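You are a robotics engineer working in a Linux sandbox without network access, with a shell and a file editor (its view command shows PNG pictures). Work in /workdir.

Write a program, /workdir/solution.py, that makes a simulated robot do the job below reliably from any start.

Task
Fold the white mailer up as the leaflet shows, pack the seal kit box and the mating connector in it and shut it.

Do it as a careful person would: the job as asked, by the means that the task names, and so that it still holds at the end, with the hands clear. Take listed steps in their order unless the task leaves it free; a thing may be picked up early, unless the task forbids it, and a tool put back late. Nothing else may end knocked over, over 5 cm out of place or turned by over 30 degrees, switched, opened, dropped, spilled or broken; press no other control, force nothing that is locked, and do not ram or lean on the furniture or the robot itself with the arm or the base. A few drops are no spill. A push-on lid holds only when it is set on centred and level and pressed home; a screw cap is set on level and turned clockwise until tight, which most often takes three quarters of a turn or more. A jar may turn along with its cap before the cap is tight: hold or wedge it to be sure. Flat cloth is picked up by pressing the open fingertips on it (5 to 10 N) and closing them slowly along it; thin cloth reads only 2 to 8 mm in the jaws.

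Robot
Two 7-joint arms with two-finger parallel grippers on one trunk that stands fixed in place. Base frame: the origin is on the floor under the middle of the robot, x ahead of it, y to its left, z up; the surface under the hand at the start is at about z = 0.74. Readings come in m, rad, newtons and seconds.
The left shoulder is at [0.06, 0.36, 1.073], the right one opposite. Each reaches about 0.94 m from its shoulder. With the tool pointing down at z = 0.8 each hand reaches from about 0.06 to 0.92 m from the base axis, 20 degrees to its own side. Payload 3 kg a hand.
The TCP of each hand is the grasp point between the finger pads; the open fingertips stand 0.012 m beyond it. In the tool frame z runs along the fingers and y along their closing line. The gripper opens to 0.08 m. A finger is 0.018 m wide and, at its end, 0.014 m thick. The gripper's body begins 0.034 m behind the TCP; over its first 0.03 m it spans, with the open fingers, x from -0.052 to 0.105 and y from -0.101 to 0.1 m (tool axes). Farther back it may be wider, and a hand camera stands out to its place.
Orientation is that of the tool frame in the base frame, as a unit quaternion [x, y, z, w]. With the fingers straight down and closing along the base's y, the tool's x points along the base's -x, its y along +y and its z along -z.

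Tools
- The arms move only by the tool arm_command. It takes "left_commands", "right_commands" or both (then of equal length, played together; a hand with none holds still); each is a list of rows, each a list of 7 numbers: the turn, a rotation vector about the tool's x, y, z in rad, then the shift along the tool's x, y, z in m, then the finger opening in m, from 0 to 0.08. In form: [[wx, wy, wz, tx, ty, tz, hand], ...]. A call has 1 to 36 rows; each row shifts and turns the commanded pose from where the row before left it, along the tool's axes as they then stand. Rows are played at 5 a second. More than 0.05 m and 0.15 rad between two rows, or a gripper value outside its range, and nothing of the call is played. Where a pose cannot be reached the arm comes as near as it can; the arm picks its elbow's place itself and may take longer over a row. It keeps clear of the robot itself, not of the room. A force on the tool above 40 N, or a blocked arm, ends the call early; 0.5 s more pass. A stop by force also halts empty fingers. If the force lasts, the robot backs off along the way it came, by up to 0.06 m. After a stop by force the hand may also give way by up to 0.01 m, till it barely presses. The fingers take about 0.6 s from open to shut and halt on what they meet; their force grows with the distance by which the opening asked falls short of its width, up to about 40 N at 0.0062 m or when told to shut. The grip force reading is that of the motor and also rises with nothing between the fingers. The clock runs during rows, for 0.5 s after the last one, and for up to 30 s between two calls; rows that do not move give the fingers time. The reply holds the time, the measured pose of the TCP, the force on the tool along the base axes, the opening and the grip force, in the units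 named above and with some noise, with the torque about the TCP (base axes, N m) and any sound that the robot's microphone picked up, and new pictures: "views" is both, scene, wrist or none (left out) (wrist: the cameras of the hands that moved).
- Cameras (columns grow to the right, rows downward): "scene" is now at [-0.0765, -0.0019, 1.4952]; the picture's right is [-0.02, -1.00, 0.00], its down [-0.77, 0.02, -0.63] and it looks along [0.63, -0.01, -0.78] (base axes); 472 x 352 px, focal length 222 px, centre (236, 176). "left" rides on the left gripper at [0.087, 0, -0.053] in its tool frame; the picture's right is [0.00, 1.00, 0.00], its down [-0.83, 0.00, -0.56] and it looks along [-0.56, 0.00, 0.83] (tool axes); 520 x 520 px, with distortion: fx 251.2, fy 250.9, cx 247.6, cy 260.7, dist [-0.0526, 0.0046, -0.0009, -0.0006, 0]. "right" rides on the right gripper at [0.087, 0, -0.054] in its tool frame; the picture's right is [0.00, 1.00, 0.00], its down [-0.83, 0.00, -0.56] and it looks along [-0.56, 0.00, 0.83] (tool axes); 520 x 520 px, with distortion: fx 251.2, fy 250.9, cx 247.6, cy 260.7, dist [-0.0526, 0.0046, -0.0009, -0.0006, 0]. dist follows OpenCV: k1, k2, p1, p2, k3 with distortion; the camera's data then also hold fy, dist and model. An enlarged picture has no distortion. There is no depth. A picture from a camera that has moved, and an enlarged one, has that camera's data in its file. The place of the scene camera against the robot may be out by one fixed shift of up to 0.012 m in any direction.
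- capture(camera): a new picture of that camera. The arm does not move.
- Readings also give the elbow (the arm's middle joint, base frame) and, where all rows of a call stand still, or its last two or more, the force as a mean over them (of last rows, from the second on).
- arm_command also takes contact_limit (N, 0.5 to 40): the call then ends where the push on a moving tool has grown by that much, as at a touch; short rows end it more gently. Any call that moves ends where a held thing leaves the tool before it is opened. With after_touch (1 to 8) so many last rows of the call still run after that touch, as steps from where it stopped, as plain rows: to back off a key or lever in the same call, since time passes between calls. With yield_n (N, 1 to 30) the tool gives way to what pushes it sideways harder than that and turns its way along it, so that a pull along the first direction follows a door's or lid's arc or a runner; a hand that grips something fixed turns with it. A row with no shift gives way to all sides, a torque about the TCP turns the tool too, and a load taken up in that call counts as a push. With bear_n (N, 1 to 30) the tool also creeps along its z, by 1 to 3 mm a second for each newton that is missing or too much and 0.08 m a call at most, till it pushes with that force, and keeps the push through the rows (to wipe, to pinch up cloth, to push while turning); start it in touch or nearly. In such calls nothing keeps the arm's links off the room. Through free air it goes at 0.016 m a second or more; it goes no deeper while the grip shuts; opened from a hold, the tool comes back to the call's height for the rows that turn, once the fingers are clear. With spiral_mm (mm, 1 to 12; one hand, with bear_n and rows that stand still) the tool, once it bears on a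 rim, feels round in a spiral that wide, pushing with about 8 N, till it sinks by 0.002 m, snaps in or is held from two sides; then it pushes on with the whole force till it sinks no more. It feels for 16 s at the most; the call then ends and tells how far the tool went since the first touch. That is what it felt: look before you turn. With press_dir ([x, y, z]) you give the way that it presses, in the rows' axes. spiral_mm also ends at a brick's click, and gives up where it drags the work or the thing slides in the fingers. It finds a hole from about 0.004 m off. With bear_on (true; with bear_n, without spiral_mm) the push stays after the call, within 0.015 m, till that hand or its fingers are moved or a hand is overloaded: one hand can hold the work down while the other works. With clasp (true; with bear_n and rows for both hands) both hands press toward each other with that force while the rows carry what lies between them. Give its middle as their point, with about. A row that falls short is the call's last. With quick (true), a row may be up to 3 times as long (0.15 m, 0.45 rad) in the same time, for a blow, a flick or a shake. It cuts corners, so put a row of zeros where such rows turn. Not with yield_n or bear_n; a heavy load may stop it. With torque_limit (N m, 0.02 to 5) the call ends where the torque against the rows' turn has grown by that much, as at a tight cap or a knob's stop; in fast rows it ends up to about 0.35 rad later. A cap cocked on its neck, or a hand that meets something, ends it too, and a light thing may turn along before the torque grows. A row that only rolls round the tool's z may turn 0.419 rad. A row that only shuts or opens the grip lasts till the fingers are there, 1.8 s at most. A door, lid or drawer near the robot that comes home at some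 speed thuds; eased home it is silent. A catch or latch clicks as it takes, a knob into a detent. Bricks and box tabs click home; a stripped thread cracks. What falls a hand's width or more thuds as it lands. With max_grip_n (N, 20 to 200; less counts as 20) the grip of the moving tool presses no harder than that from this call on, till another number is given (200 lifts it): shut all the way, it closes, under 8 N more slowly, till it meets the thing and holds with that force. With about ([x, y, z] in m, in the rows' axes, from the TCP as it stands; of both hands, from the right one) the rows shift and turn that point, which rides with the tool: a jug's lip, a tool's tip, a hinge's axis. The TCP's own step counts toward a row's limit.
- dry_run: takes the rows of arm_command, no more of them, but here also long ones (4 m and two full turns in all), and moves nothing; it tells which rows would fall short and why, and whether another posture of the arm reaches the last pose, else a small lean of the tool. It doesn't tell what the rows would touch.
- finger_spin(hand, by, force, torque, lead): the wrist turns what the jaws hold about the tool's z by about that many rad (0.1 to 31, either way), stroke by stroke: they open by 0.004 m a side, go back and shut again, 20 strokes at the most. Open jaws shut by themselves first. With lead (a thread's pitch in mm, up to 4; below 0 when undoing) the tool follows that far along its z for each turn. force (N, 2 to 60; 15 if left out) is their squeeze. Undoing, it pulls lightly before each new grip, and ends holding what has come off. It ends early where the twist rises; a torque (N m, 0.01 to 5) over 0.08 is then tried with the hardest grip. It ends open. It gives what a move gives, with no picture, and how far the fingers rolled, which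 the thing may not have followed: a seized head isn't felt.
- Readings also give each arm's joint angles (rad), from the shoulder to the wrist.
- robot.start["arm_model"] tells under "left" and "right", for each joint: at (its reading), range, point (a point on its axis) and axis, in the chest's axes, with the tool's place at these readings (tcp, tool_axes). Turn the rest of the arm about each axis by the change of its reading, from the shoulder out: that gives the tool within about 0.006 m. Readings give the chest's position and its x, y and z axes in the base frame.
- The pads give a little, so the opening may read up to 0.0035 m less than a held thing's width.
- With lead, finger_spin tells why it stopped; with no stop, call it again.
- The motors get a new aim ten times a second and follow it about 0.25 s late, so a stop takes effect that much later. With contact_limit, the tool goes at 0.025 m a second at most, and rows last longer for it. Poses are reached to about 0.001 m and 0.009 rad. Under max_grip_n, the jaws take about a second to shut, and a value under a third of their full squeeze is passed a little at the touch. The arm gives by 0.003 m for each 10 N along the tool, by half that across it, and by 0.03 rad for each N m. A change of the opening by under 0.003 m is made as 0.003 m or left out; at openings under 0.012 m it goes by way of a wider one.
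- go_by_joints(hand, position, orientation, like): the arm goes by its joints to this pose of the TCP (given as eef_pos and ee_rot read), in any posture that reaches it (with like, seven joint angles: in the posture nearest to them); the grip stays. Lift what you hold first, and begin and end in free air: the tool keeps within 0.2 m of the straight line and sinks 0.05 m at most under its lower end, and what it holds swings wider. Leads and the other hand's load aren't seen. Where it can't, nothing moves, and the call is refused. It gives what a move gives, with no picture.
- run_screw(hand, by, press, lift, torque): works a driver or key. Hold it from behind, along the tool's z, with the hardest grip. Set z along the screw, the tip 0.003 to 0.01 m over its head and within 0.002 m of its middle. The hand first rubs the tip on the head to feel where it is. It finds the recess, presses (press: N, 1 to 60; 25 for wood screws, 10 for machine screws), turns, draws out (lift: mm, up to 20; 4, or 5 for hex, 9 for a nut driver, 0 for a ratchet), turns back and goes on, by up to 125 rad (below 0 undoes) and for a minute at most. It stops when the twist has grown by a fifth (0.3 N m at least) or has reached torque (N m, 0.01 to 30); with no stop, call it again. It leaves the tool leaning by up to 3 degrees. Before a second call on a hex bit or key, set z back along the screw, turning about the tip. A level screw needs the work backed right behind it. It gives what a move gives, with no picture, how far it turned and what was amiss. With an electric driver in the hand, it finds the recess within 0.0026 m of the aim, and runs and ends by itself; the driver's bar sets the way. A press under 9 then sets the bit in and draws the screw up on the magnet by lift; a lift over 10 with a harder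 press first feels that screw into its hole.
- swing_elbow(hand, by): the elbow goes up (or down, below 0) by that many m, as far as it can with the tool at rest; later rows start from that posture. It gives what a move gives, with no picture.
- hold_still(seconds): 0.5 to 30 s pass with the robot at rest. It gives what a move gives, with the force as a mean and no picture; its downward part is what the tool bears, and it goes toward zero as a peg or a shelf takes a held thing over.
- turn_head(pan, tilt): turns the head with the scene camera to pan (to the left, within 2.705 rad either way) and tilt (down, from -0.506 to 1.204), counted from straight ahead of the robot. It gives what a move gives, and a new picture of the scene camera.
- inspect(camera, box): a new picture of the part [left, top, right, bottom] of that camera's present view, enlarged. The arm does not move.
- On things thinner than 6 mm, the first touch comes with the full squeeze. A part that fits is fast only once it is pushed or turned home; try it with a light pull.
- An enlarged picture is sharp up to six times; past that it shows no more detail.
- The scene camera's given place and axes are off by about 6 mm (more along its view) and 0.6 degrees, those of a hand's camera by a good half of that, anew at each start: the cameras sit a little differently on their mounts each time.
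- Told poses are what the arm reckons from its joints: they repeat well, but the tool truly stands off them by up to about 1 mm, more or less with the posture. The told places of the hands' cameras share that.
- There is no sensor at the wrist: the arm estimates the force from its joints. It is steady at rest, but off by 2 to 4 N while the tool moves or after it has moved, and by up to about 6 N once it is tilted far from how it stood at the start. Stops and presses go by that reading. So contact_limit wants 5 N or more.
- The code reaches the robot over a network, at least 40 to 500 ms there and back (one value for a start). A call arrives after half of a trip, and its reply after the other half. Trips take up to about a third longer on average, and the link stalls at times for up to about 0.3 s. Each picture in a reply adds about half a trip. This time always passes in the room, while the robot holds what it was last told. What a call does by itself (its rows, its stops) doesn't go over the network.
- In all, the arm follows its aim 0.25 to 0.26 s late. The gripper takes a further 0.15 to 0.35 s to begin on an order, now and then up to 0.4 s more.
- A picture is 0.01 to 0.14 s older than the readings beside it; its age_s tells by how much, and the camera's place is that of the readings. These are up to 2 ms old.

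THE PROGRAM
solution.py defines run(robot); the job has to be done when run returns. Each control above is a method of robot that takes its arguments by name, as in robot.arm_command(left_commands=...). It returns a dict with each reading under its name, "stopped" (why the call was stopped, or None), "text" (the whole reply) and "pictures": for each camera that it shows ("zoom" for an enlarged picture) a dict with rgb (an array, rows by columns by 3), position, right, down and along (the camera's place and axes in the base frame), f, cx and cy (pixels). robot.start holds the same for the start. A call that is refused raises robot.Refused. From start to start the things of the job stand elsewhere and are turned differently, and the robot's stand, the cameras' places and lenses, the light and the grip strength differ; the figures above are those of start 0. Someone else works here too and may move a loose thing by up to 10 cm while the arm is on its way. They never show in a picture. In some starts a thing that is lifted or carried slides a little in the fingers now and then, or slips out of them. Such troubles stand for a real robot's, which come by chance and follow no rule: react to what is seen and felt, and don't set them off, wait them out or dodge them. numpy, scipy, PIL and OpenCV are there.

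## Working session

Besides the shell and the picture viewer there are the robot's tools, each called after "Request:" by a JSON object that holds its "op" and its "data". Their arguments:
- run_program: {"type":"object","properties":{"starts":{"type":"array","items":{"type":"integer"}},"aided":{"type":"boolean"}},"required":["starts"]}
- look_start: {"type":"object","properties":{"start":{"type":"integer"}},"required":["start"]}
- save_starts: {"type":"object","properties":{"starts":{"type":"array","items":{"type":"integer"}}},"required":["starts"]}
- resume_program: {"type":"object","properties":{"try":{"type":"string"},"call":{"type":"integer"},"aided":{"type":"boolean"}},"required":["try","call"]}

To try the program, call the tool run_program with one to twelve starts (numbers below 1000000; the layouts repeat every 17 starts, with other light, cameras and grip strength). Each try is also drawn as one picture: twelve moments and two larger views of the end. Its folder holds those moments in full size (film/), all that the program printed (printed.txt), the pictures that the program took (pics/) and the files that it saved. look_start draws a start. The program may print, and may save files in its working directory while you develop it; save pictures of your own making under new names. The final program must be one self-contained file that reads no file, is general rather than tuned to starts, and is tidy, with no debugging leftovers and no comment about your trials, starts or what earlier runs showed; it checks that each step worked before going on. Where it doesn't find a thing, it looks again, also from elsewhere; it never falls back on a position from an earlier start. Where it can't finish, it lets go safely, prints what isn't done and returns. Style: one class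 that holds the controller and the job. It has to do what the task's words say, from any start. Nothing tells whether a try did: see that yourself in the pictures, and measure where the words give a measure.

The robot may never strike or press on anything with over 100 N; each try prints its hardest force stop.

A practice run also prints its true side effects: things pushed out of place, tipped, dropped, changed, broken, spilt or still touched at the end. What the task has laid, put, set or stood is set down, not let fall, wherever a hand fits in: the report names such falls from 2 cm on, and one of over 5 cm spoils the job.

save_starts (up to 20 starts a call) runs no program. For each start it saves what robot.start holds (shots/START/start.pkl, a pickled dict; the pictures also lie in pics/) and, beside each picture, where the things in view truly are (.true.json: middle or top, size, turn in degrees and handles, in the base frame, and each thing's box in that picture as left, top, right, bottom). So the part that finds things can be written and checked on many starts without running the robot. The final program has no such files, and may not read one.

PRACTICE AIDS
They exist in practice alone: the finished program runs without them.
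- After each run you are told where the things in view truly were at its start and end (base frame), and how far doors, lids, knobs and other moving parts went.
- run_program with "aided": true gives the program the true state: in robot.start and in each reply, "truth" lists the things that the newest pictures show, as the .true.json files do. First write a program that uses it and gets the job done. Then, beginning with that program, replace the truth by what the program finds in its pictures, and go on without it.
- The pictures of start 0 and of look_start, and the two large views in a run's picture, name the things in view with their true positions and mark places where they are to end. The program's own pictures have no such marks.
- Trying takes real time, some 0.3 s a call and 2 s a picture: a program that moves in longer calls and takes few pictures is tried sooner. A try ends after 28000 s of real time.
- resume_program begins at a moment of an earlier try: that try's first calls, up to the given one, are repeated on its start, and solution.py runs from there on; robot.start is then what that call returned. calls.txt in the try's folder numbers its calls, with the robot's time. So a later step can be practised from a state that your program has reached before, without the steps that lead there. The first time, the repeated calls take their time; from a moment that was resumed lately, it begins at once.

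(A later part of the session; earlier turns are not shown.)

```bash
cd /workdir && wc -l src/*.py && cat src/a_head.py src/b_ctl.py
```

```text
  169 src/a_head.py
   88 src/b_ctl.py
  260 src/c_see.py
  441 src/d_job.py
  113 src/y_dev.py
    2 src/z_go.py
 1073 total
"""Fold a roll-end mailer, pack the seal kit and the connector, and shut it.

Lengths are in mm and angles in degrees. Folds are planned in the mailer's frame: its origin is on
the table under the middle of the base, y points to the lid and z up. The holding hand works on the
-x side and the folding hand on the +x side; mirroring the frame swaps them.
"""
import cv2
import numpy as np
from scipy.optimize import least_squares
from scipy.spatial.transform import Rotation

TABLE = 740.0
WORLD = np.eye(4)
MIRROR = np.diag([-1., 1, 1, 1])
SIDE = {'left': 1, 'right': -1}
MIDDLE = (0, 50, 0)     # middle of the flat blank
REST_JOINTS = np.array([-0.12, -0.14, 0.22, 2.59, -0.67, 0.86, 0.59])     # left arm out at the side

# Points of the hand, in the tool frame.
TIP = (0, 0, 12)
EDGE = (-9, 0, 12)      # the fingertips' edge away from the camera
NEAR = (9, 0, 12)       # the fingertips' edge on the camera's side
SHUT_TIPS = np.array([(x, y, 0) for x in (-9, 9) for y in (-14.3, 14.3)])
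HULL = np.array([(x, y, z) for xs, half, zs in (((-20, 20), 100, (-34, -107)), ((-52,), 15, (-43, -80)), ((108,), 15, (-48, -82)))
                 for x in xs for y in (-half, half) for z in zs], float)

# How far a camera's true mount may be off the told one: three turns and three shifts.
MOUNT_SPREAD = {'scene': (0.6,) * 3 + (10,) * 3, 'left': (0.35,) * 3 + (3,) * 3, 'right': (0.35,) * 3 + (3,) * 3}

# Hand, size, OpenCV hue range, height of the fingertips in the grip, and x of its place in the mailer.
ITEMS = {
    'seal kit box': dict(hand='left', size=(84, 48, 19), hue=(98, 118), grip=7, slot=-16),
    'mating connector': dict(hand='right', size=(51, 18, 20), hue=(3, 16), grip=4.5, slot=32),
}


def sin(degrees):
    return np.sin(np.radians(degrees))


def cos(degrees):
    return np.cos(np.radians(degrees))


def wrap(degrees):
    return (degrees + 180) % 360 - 180


def spin(vector):
    """Rotation matrix of a rotation vector in degrees."""
    return cv2.Rodrigues(np.radians(np.asarray(vector, float)))[0]


def turn(axis, degrees):
    return spin(np.eye(3)['xyz'.index(axis)] * degrees)


def rigid(R=np.eye(3), point=(0, 0, 0)):
    T = np.eye(4)
    T[:3, :3], T[:3, 3] = R, point
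    return T


def shift(x, y, z):
    return rigid(point=(x, y, z))


def place(R, point, at=TIP):
    """Pose with orientation R that puts its own point `at` on `point`."""
    return rigid(R, np.asarray(point, float) - R @ np.asarray(at, float))


def about(axis, degrees, point):
    return place(turn(axis, degrees), point, point)


def apply(T, points):
    return np.asarray(points, float) @ T[:3, :3].T + T[:3, 3]


def yaw_of(T):
    return np.degrees(np.arctan2(-T[0, 1], T[1, 1]))


def tool(camera, lean=0, toward=0):
    """Fingers down with the camera at azimuth `camera`, then the wrist leant toward azimuth `toward`."""
    return turn('z', toward) @ turn('y', lean) @ turn('z', camera - toward) @ np.diag([1., -1, -1])


def lean_and_roll(R, near):
    """An orientation as a lean (rotation vector) and the camera's azimuth closest to `near`."""
    axis = np.cross((0, 0, -1), R[:, 2])
    size = np.linalg.norm(axis)
    lean = axis / max(size, 1e-9) * np.degrees(np.arctan2(size, -R[2, 2]))
    camera = spin(-lean) @ R[:, 0]
    return np.r_[lean, near + wrap(np.degrees(np.arctan2(camera[1], camera[0])) - near)]


def project(view, points):
    seen = (np.asarray(points, float) - view['pose'][:3, 3]) @ view['pose'][:3, :3]
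    return view['centre'] + view['f'] * seen[..., :2] / np.maximum(seen[..., 2:], 1)


def sample(image, pixels):
    pixels = np.float32(pixels - 0.5)
    return cv2.remap(image, pixels[..., 0], pixels[..., 1], cv2.INTER_LINEAR)


def blank_panels():
    """The blank: name -> (parent, point on the crease, direction away from the crease, convex outline)."""
    def strip(half, near, far):
        return [(-half, near), (half, near), (half, far), (-half, far)]

    panels = {
        'base': (None, (0, 0), (0, 1), strip(88.2, -54, 54)),
        'front': ('base', (0, -54), (0, -1), strip(85, -54, -118.5)),
        'back': ('base', (0, 54), (0, 1), strip(85, 54, 119)),
        'lid': ('back', (0, 119), (0, 1), strip(77.3, 119, 223.7)),
        'tuck': ('lid', (0, 223.7), (0, 1), [(-72, 223.7), (72, 223.7), (72, 259), (66, 275), (50, 281.3), (-50, 281.3), (-66, 275), (-72, 259)]),
    }
    ear = np.array([(85, 116.5), (109.5, 114.5), (134.3, 100.3), (134.3, 60), (130, 56.5), (85, 56.5)])
    for mark, side in (('-', -1), ('+', 1)):
        for name, parent, outline in (
                ('front ear', 'front', ear * (1, -1)),
                ('back ear', 'back', ear),
                ('wing', 'lid', [(77.3, 121.5), (86, 123), (95, 127), (110, 139), (120, 151), (131.5, 166.5), (131.5, 197), (77.3, 216.5)]),
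                ('outer', 'base', [(88.2, -55.3), (153.3, -55.3), (153.3, 55.3), (88.2, 55.3)]),
                ('top', 'outer' + mark, [(153.3, -53), (160, -53), (160, 53), (153.3, 53)]),
                ('inner', 'top' + mark, [(160, -51.5), (222.3, -48.2), (222.3, 48.2), (160, 51.5)])):
            panels[name + mark] = (parent, (side * outline[0][0], 0), (side, 0), np.multiply(outline, (side, 1)))
    return {name: (*panel[:3], cv2.convexHull(np.float32(panel[3]))[:, 0]) for name, panel in panels.items()}


def blank_edges():
    """Points along the panels' outlines: panel number, place, outward direction, and whether the card is cut there."""
    outlines = [panel[3] for panel in PANELS.values()]
    found = []
    for number, outline in enumerate(outlines):
        for start, end in zip(outline, np.roll(outline, -1, 0)):
            length = np.linalg.norm(end - start)
            outward = np.array([end[1] - start[1], start[0] - end[0]]) / length
            for along in np.arange(2.5, length - 2, 4):
                point = start + (end - start) * along / length
                cut = all(cv2.pointPolygonTest(other, (point + outward).tolist(), False) < 0 for other in outlines)
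                found.append((number, (*point, 0), (*outward, 0), cut))
    return [np.array(column) for column in zip(*found)]


PANELS = blank_panels()
EDGE_PANEL, EDGE_POINT, EDGE_OUT, EDGE_CUT = blank_edges()


def panel_frames(box, folds):
    """For each panel, the transform from the flat blank to where it is with these fold angles.

    The angle 'tip' raises the base about the back crease while the lid's side lies on the table.
    """
    tip = folds.get('tip', 0)
    frames = {None: box @ shift(0, 0, 1.5) @ about('x', -tip, (0, 54, 0))}
    for name, (parent, (x, y), (u, v), _) in PANELS.items():
        angle = folds.get(name, 0) + tip * (name == 'back')
        frames[name] = frames[parent] @ place(spin(np.array((v, -u, 0)) * angle), (x, y, 0), (x, y, 0))
    return np.array([frames[name] for name in PANELS])


def on_panels(frames, numbers, points):
    return np.einsum('nij,nj->ni', frames[numbers, :3, :3], points) + frames[numbers, :3, 3]


class MailerJob:
    def __init__(self, robot):
        self.robot, self.state = robot, robot.start
        self.aim = {hand: self.measured(hand) for hand in SIDE}
        self.roll = {hand: lean_and_roll(self.aim[hand][:3, :3], 180)[3] for hand in SIDE}
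        self.gap = {hand: float(np.clip(self.opening(hand), 0, 80)) for hand in SIDE}
        self.mount = {camera: np.eye(4) for camera in MOUNT_SPREAD}
        self.scene = None
        self.box, self.folds = shift(550, 0, TABLE), {}
        self.edge, self.far = 0, 2000
        self.holder, self.folder = 'left', 'right'
        self.clicks = 0

    # ------------------------------------------------------------------ the arms

    def measured(self, hand):
        return rigid(Rotation.from_quat(self.state[hand + '_ee_rot']).as_matrix(), 1000 * np.array(self.state[hand + '_eef_pos']))

    def opening(self, hand):
        return 1000 * self.state[hand + '_opening']

    def world(self, pose, frame=None):
        """A pose in the mailer's frame as a pose in the base frame; a mirrored frame mirrors the hand too."""
        pose = (self.box if frame is None else frame) @ pose
        return pose @ np.diag([1, np.sign(np.linalg.det(pose)), 1, 1])

    def local(self, pose):
        return self.world(pose, np.linalg.inv(self.box))

    def set_holder(self, hand):
        if hand != self.holder:
            self.holder, self.folder = self.folder, self.holder
            self.box = self.box @ MIRROR
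            self.folds = {name.translate(str.maketrans('+-', '-+')): angle for name, angle in self.folds.items()}

    def rows(self, paths, speed, rate, frame):
        """Cut the hands' paths into rows of arm_command; the hands pass their waypoints together."""
        rows = {hand: [] for hand in paths}
        aim, roll, gap = dict(self.aim), dict(self.roll), dict(self.gap)
        for index in range(max(map(len, paths.values()))):
            legs, count = {}, 1
            for hand, path in paths.items():
                way = path[index] if index < len(path) else None
                goal, opening = way if isinstance(way, tuple) else (way, None) if isinstance(way, np.ndarray) else (None, way)
                goal = aim[hand] if goal is None else self.world(goal, frame)
                start = np.r_[aim[hand][:3, 3], lean_and_roll(aim[hand][:3, :3], roll[hand])]
                end = np.r_[goal[:3, 3], lean_and_roll(goal[:3, :3], start[6])]
                if abs(end[6] - start[6]) > 45:
                    end[3:] = lean_and_roll(goal[:3, :3], 180 - 50 * SIDE[hand])
                change = end - start
                seconds = max(np.linalg.norm(change[:3]) / speed, (np.linalg.norm(change[3:6]) + abs(change[6])) / rate)
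                count = max(count, int(np.ceil(5 * seconds - 1e-6)))
                legs[hand], roll[hand], gap[hand] = (start, end), end[6], gap[hand] if opening is None else opening
            for hand, (start, end) in legs.items():
                for state in np.linspace(start, end, count + 1)[1:]:
                    pose = rigid(spin(state[3:6]) @ tool(state[6]), state[:3])
                    if apply(pose, HULL)[:, 2].min() < TABLE - 2:
                        raise RuntimeError('a hand would meet the table')
                    step = np.linalg.inv(aim[hand]) @ pose
                    row = np.r_[Rotation.from_matrix(step[:3, :3]).as_rotvec(), step[:3, 3] / 1000, gap[hand] / 1000]
                    rows[hand].append(row.tolist())
                    aim[hand] = pose
        self.aim, self.roll, self.gap = aim, roll, gap
        return rows

    def move(self, paths, speed=100, rate=40, frame=None, may_stop=False, **options):
        """Play paths, one for each hand named. A waypoint is a pose, an opening, both, or None to wait a row.

        Returns why the move ended early, or None. Unless it may stop, an early end is an error.
        """
        rows = self.rows(paths, speed, rate, frame)
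        for first in range(0, max(map(len, rows.values())), 36):
            part = {hand: rows[hand][first:first + 36] for hand in rows}
            self.state = self.robot.arm_command(**{hand + '_commands': part[hand] for hand in part}, **options)
            self.clicks += self.state['text'].count('click')
            stop = self.state['stopped'] or ('out of reach' if 'out of reach' in self.state['text'] else None)
            if stop:
                self.aim.update({hand: self.measured(hand) for hand in (SIDE if self.state['stopped'] else paths)})
                if may_stop:
                    return stop
                raise RuntimeError(f'a move ended early ({stop})')
        if 'bear_n' in options:
            self.aim.update({hand: self.measured(hand) for hand in paths})
        return None

    def wait(self, seconds):
        self.state = self.robot.hold_still(seconds=seconds)
```

```bash
cd /workdir && cat src/c_see.py
```

```text
    # ------------------------------------------------------------------ pictures

    def view(self, camera, picture):
        """A picture without distortion, with its camera's calibrated pose and the pixels that the arms may hide."""
        rgb, f, centre = np.ascontiguousarray(picture['rgb'], np.uint8), picture['f'], np.array((picture['cx'], picture['cy']))
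        if picture.get('dist') is not None:
            lens, pinhole = (np.array([[f, 0, centre[0]], [0, fy, centre[1]], [0, 0, 1]]) for fy in (picture['fy'], f))
            rgb = cv2.undistort(rgb, lens, np.array(picture['dist'], float), None, pinhole)
        told = rigid(np.array([picture[axis] for axis in ('right', 'down', 'along')]).T, 1000 * np.array(picture['position']))
        view = dict(camera=camera, rgb=rgb, grey=np.float32(rgb.mean(2)), f=f, centre=centre, pose=told @ self.mount[camera])
        view['hidden'] = self.arm_mask(view)
        return view

    def arm_mask(self, view):
        mask = np.zeros(view['grey'].shape, np.uint8)
        eye, along = view['pose'][:3, 3], view['pose'][:3, 2]
        for hand in SIDE:
            pose, joints = self.measured(hand), self.joint_places(hand)
            fingers = [(x, y, z) for x in (-12, 12) for y in (-70, 70) for z in (-34, 14)]
            if view['camera'] == hand:
                for part in (HULL[:8], fingers):
                    cv2.fillConvexPoly(mask, cv2.convexHull(np.int32(np.clip(project(view, apply(pose, part)), -3e3, 3e3))), 1)
                continue
            cv2.fillConvexPoly(mask, cv2.convexHull(np.int32(np.clip(project(view, apply(pose, np.r_[HULL * 1.08, fingers])), -3e3, 3e3))), 1)
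            chain = [*joints[[1, 3, 5, 6]], apply(pose, (0, 0, -100))]
            for start, end, radius in zip(chain, chain[1:], (110, 100, 80, 65)):
                for point in np.linspace(start, end, 12):
                    depth = (point - eye) @ along
                    if depth > radius:
                        cv2.circle(mask, np.int32(project(view, point)).tolist(), int(radius * view['f'] / depth), 1, -1)
        mask[:4] = mask[-4:] = mask[:, :4] = mask[:, -4:] = 1
        return mask

    def joint_places(self, hand):
        model, moved, places = self.robot.start['arm_model'][hand], np.eye(4), []
        change = np.degrees(np.subtract(self.state[hand + '_joint angles'], model['at']))
        for point, axis, angle in zip(1000 * np.array(model['point']), np.array(model['axis']), change):
            places.append(apply(moved, point))
            moved = moved @ place(spin(axis * angle), point, point)
        return np.array(places) @ np.array(self.state['chest axes']) + 1000 * np.array(self.state['chest position'])

    def capture(self, camera):
        picture = self.robot.capture(camera=camera)['pictures'][camera]
        view = self.view(camera, picture)
        if camera == 'scene':
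            self.scene = view
        return view

    def close_up(self, points=None):
        """An enlarged scene picture of these points, or else of the place where the mailer should be."""
        if points is None:
            points = on_panels(panel_frames(self.box, self.folds), EDGE_PANEL, EDGE_POINT)
        pixels, size = project(self.scene, points), np.array(self.scene['grey'].shape[::-1])
        half = size / 2 * np.clip(((np.ptp(pixels, axis=0) + 18) / size).max(), 1 / 6, 1)
        middle = np.clip((pixels.min(0) + pixels.max(0)) / 2, half, size - half)
        box = np.r_[middle - half, middle + half].round().astype(int).tolist()
        return self.view('scene', self.robot.inspect(camera='scene', box=box)['pictures']['zoom'])

    def hand_views(self, poses, **options):
        """Bring hands to these poses in the base frame and take their cameras' pictures."""
        self.move({hand: [pose, None, None] for hand, pose in poses.items()}, 200, frame=WORLD, may_stop=True, **options)
        return [self.capture(hand) for hand in poses]

    # ------------------------------------------------------------------ seeing the mailer

    def outline(self, view, box, folds):
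        """The card's edges that show as a step from bright to dark: panel numbers, points, pixels, outward normals."""
        frames, eye = panel_frames(box, folds), view['pose'][:3, 3]
        inverse = np.linalg.inv(frames)
        eyes = inverse[:, :3, :3] @ eye + inverse[:, :3, 3]
        faces = np.sign(eyes[:, 2:]) * (0, 0, 1.5)
        points = EDGE_POINT + faces[EDGE_PANEL]
        places = on_panels(frames, EDGE_PANEL, points)
        pixels = project(view, places)
        along, outward, across = (project(view, on_panels(frames, EDGE_PANEL, points + step)) - pixels
                                  for step in (np.cross(EDGE_OUT, (0, 0, 1)), EDGE_OUT, -2 * faces[EDGE_PANEL]))
        normals = along[:, ::-1] * (1, -1) / np.maximum(np.linalg.norm(along, axis=1, keepdims=True), 1e-6)
        normals *= np.sign((normals * outward).sum(1, keepdims=True))
        thickness = (across * normals).sum(1)
        one_pixel = normals @ view['pose'][:3, :2].T * ((places - eye) @ view['pose'][:3, 2:3]) / view['f']

        def reach(targets):
            """How far rays toward the targets run before they meet card; 1 is at the target."""
            hits = np.full((len(PANELS), len(targets)), np.inf)
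            for number, (*_, corners) in enumerate(PANELS.values()):
                rays = apply(inverse[number], targets) - eyes[number]
                far = (faces[number, 2] - eyes[number, 2]) / np.where(rays[:, 2] == 0, 1e-9, rays[:, 2])
                offsets = (eyes[number] + far[:, None] * rays)[:, None, :2] - corners
                sides = np.roll(corners, -1, 0) - corners
                inside = (sides[:, 0] * offsets[..., 1] >= sides[:, 1] * offsets[..., 0]).all(1) & (far > 0)
                hits[number, inside] = far[inside]
            return hits

        within, beyond = places - 3 * one_pixel, places + (np.maximum(thickness, 0)[:, None] + 3) * one_pixel
        front, behind = reach(within), reach(beyond).min(0)
        ground = eye[0] + (beyond[:, 0] - eye[0]) * (eye[2] - TABLE) / np.maximum(eye[2] - beyond[:, 2], 1)
        shows = (front.argmin(0) == EDGE_PANEL) & np.isfinite(front.min(0))
        dark = np.isinf(behind) & (ground < self.far) | EDGE_CUT & (thickness > 1.2) & (behind > 1)
        keep = shows & dark
        return EDGE_PANEL[keep], points[keep], pixels[keep], normals[keep]

    def steps(self, view, pixels, normals, reach):
        """Per edge point: the offset and the contrast of the best step from bright to dark, and whether it is in sight."""
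        offsets = np.arange(-reach - 2, reach + 2.1, 0.5)
        lines = pixels[:, None] + offsets[:, None] * normals[:, None]
        profile = sum(sample(view['grey'], lines + aside * normals[:, None, ::-1] * (1, -1)) for aside in (-1, 0, 1)) / 3
        profile = cv2.GaussianBlur(profile, (5, 1), 1.2)
        drop = profile[:, :-2] - profile[:, 2:]
        best = 3 + (drop * np.exp(-0.5 * (offsets[1:-1] / reach) ** 2))[:, 3:-3].argmax(1)
        rows = np.arange(len(pixels))
        before, peak, after = (drop[rows, best + k] for k in (-1, 0, 1))
        fine = np.clip((after - before) / np.maximum(2 * (2 * peak - before - after), 1e-3), -1, 1)
        contrast = (profile[rows, best - 3] - profile[rows, best + 5]) / (profile[rows, best + 1] + 10)
        return offsets[best + 1] + fine / 2, contrast, sample(1 - view['hidden'], lines).all(1)

    def agreement(self, view, box, folds):
        """Per edge point in sight, how well the picture shows it, from 0 to 1."""
        _, _, pixels, normals = self.outline(view, box, folds)
        if not len(pixels):
            return np.zeros(0)
        offsets, contrast, free = self.steps(view, pixels, normals, 3)
        return (np.clip(contrast / 0.2, 0, 1) * np.exp(-0.5 * (offsets / 1.5) ** 2))[free]

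    def search(self, view, span, step, turns):
        """Try the mailer's outline all over a square round its last place and keep the best match."""
        grey = np.log(view['grey'] + 10)
        blur = max(1, 0.6 * step * view['f'] / np.linalg.norm(view['pose'][:3, 3] - self.box[:3, 3]))
        grey = cv2.GaussianBlur(grey, (0, 0), blur)
        slopes = [cv2.Sobel(grey, -1, *order) * np.float32(blur * (1 - view['hidden'])) for order in ((1, 0), (0, 1))]
        steps = np.arange(-span, span + 1, step)
        grid = np.stack(np.meshgrid(steps, steps, [0]), -1).reshape(-1, 1, 3)
        best = (-np.inf, self.box)
        for angle in turns:
            box = about('z', angle, self.box[:3, 3]) @ self.box
            numbers, points, _, normals = self.outline(view, box, self.folds)
            if not len(points):
                continue
            some = np.linspace(0, len(points) - 1, 130).astype(int)
            pixels = project(view, on_panels(panel_frames(box, self.folds), numbers[some], points[some]) + grid)
            score = np.clip(-sum(sample(slope, pixels) * normals[some, k] for k, slope in enumerate(slopes)), -1, 1.2).mean(1)
            if score.max() > best[0]:
                best = (score.max(), shift(*grid[score.argmax(), 0]) @ box)
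        self.box = best[1]

    def refine(self, views, creases=(), cameras=(), reaches=(6, 3, 2)):
        """Fit the mailer's pose, the named creases' angles and the named cameras' mounts to the edges in the views."""
        box, folds, poses = self.box, self.folds, [view['pose'] for view in views]
        spread = np.array([20, 20, 10] + [15] * len(creases) + [s for camera in cameras for s in MOUNT_SPREAD[camera]], float)

        def unpack(values):
            mounts = {camera: rigid(spin(error[:3]), error[3:]) for camera, error in zip(cameras, values[3 + len(creases):].reshape(-1, 6))}
            for view, pose in zip(views, poses):
                view['pose'] = pose @ mounts.get(view['camera'], WORLD)
            angles = {name: folds.get(name, 0) + change for name, change in zip(creases, values[3:])}
            return box @ rigid(turn('z', values[2]), (*values[:2], 0)), {**folds, **angles}, mounts

        def residuals(values, matches):
            frames = panel_frames(*unpack(values)[:2])
            errors = np.concatenate([np.zeros(0)] + [((project(view, on_panels(frames, numbers, points)) - targets) * normals).sum(1)
                                                     for view, numbers, points, targets, normals in matches])
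            return np.r_[np.sign(errors) * np.sqrt(np.log1p((errors / 0.7) ** 2)) / 2, values / spread]

        values = np.zeros(len(spread))
        for reach in reaches:
            matches, state = [], unpack(values)[:2]
            for view in views:
                numbers, points, pixels, normals = self.outline(view, *state)
                if len(points):
                    offsets, contrast, free = self.steps(view, pixels, normals, reach)
                    good = free & (contrast > 0.1)
                    matches.append((view, numbers[good], points[good], (pixels + offsets[:, None] * normals)[good], normals[good]))
            values = least_squares(residuals, values, args=(matches,), x_scale=spread, diff_step=None, max_nfev=25, ftol=1e-4).x
        self.box, self.folds, mounts = unpack(values)
        for camera, mount in mounts.items():
            self.mount[camera] = self.mount[camera] @ mount

    def scan(self, view, crease, span=36):
        """Set a crease to the angle near the expected one that the picture shows best."""
        angles = self.folds.get(crease, 0) + np.arange(-span, span + 1, 2)
        scores = [(self.agreement(view, self.box, {**self.folds, crease: angle}) - 0.35).sum() for angle in angles]
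        self.folds[crease] = angles[np.argmax(scores)]

    def look(self, *creases):
        """Measure the mailer's pose and the angles of these creases. Returns how far the mailer was from where it was expected."""
        expected, folds = self.box, dict(self.folds)
        for span, turns in ((150, 45), (330, 180), (0, 0)):
            view = self.close_up()
            self.search(view, 15, 3, (-4, -2, 0, 2, 4))
            self.refine([view])
            for crease in creases:
                self.scan(view, crease)
            self.refine([view], creases, reaches=(3, 2))
            seen = self.agreement(view, self.box, self.folds)
            if len(seen) > 30 and seen.mean() > 0.6:
                corners = [(x, y, 0) for x in (-88, 88) for y in (-54, 54)]
                return np.linalg.norm(apply(self.box, corners) - apply(expected, corners), axis=1).max()
            self.box, self.folds = expected, dict(folds)
            if span:
                self.search(self.capture('scene'), span, 10, range(-turns, turns + 1, 5))
        raise RuntimeError('the mailer is not seen as it should be')

    # ------------------------------------------------------------------ seeing the table and the items

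    def top_view(self, view, image, height, xs, ys):
        """An image of this view laid out on a level plane, one row for each of xs and one column for each of ys."""
        return sample(image, project(view, np.stack(np.meshgrid(xs, ys, [TABLE + height], indexing='ij'), -1)[:, :, 0]))

    def measure_table(self, view):
        """Find the table's front edge and the foot of what stands behind the blank."""
        middle = apply(self.box, MIDDLE)
        card = np.zeros(view['grey'].shape, np.uint8)
        for frame, (*_, corners) in zip(panel_frames(self.box, self.folds), PANELS.values()):
            cv2.fillConvexPoly(card, np.int32(project(view, apply(frame, np.c_[corners, 0 * corners[:, 0]]))), 1)
        xs, ys = middle[0] + np.arange(-340, 520, 4), np.arange(-520, 521, 4)
        grey = self.top_view(view, view['grey'], 0, xs, ys)
        bare = self.top_view(view, 1 - (cv2.dilate(card, np.ones((5, 5))) | view['hidden']), 0, xs, ys) > 0
        level = np.log(grey + 10)
        change = np.ma.median(np.ma.array(level[4:] - level[:-4], mask=~(bare[4:] & bare[:-4])), axis=1).filled(0)
        steps = xs[4:][(np.abs(change) > 0.1) & (xs[4:] < middle[0] - 60)]
        self.edge = steps.max() - 12 if len(steps) else middle[0] - 200
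        table = np.median(grey[bare & (np.abs(xs - middle[0]) < 120)[:, None]])
        bright = np.uint8(bare & (grey > 0.6 * table + 0.4 * np.median(view['grey'][card > 0])) & (xs > middle[0])[:, None] & (np.abs(ys) < 330))
        _, _, stats, _ = cv2.connectedComponentsWithStats(bright)
        feet = [xs[top] for _, top, _, _, area in stats[1:] if area * 16 > 6000]
        self.far = min(feet, default=middle[0] + 255)

    def spot(self, view, name, height=0):
        """Where an item lies in a view: its middle and the azimuth of its long side, or None."""
        item, found = ITEMS[name], []
        length, width, tall = item['size']
        hue, saturation, value = cv2.split(cv2.cvtColor(view['rgb'], cv2.COLOR_RGB2HSV))
        coloured = np.uint8((hue >= item['hue'][0]) & (hue <= item['hue'][1]) & (saturation > 110) & (value > 25)) * 255
        xs, ys = np.arange(self.edge - 10, self.far + 120, 1.5), np.arange(-760, 760, 1.5)
        mask = np.uint8(self.top_view(view, coloured, height + tall / 2, xs, ys) > 127)
        for contour in cv2.findContours(cv2.morphologyEx(mask, cv2.MORPH_CLOSE, np.ones((7, 7))), cv2.RETR_EXTERNAL, cv2.CHAIN_APPROX_NONE)[0]:
            blob = cv2.moments(cv2.convexHull(contour))
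            share = blob['m00'] * 1.5 ** 2 / (length * width)
            if 0.5 < share < 2:
                middle = np.array((xs[0] + 1.5 * blob['m01'] / blob['m00'], ys[0] + 1.5 * blob['m10'] / blob['m00'], TABLE + height))
                azimuth = np.degrees(np.arctan2(2 * blob['mu11'], blob['mu02'] - blob['mu20'])) / 2
                found.append((abs(np.log(share / 1.15)), middle, azimuth))
        return min(found, key=lambda entry: entry[0])[1:] if found else None

    def find(self, name):
        """Look for an item with the head camera, then with the hands' cameras."""
        side = SIDE[ITEMS[name]['hand']]
        for half in (side, -side):
            found = self.spot(self.close_up([(x, y * half, TABLE) for x in (self.edge, self.far + 60) for y in (-50, 620)]), name)
            if found:
                return found
        for hand, side in SIDE.items():
            for y in (480, 230):
                found = self.spot(*self.hand_views({hand: place(tool(180), (self.edge + 190, y * side, TABLE + 290))}), name)
                if found:
                    break
            self.rest(hand)
            if found:
                return found
        raise RuntimeError(f'the {name} is not found')
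```

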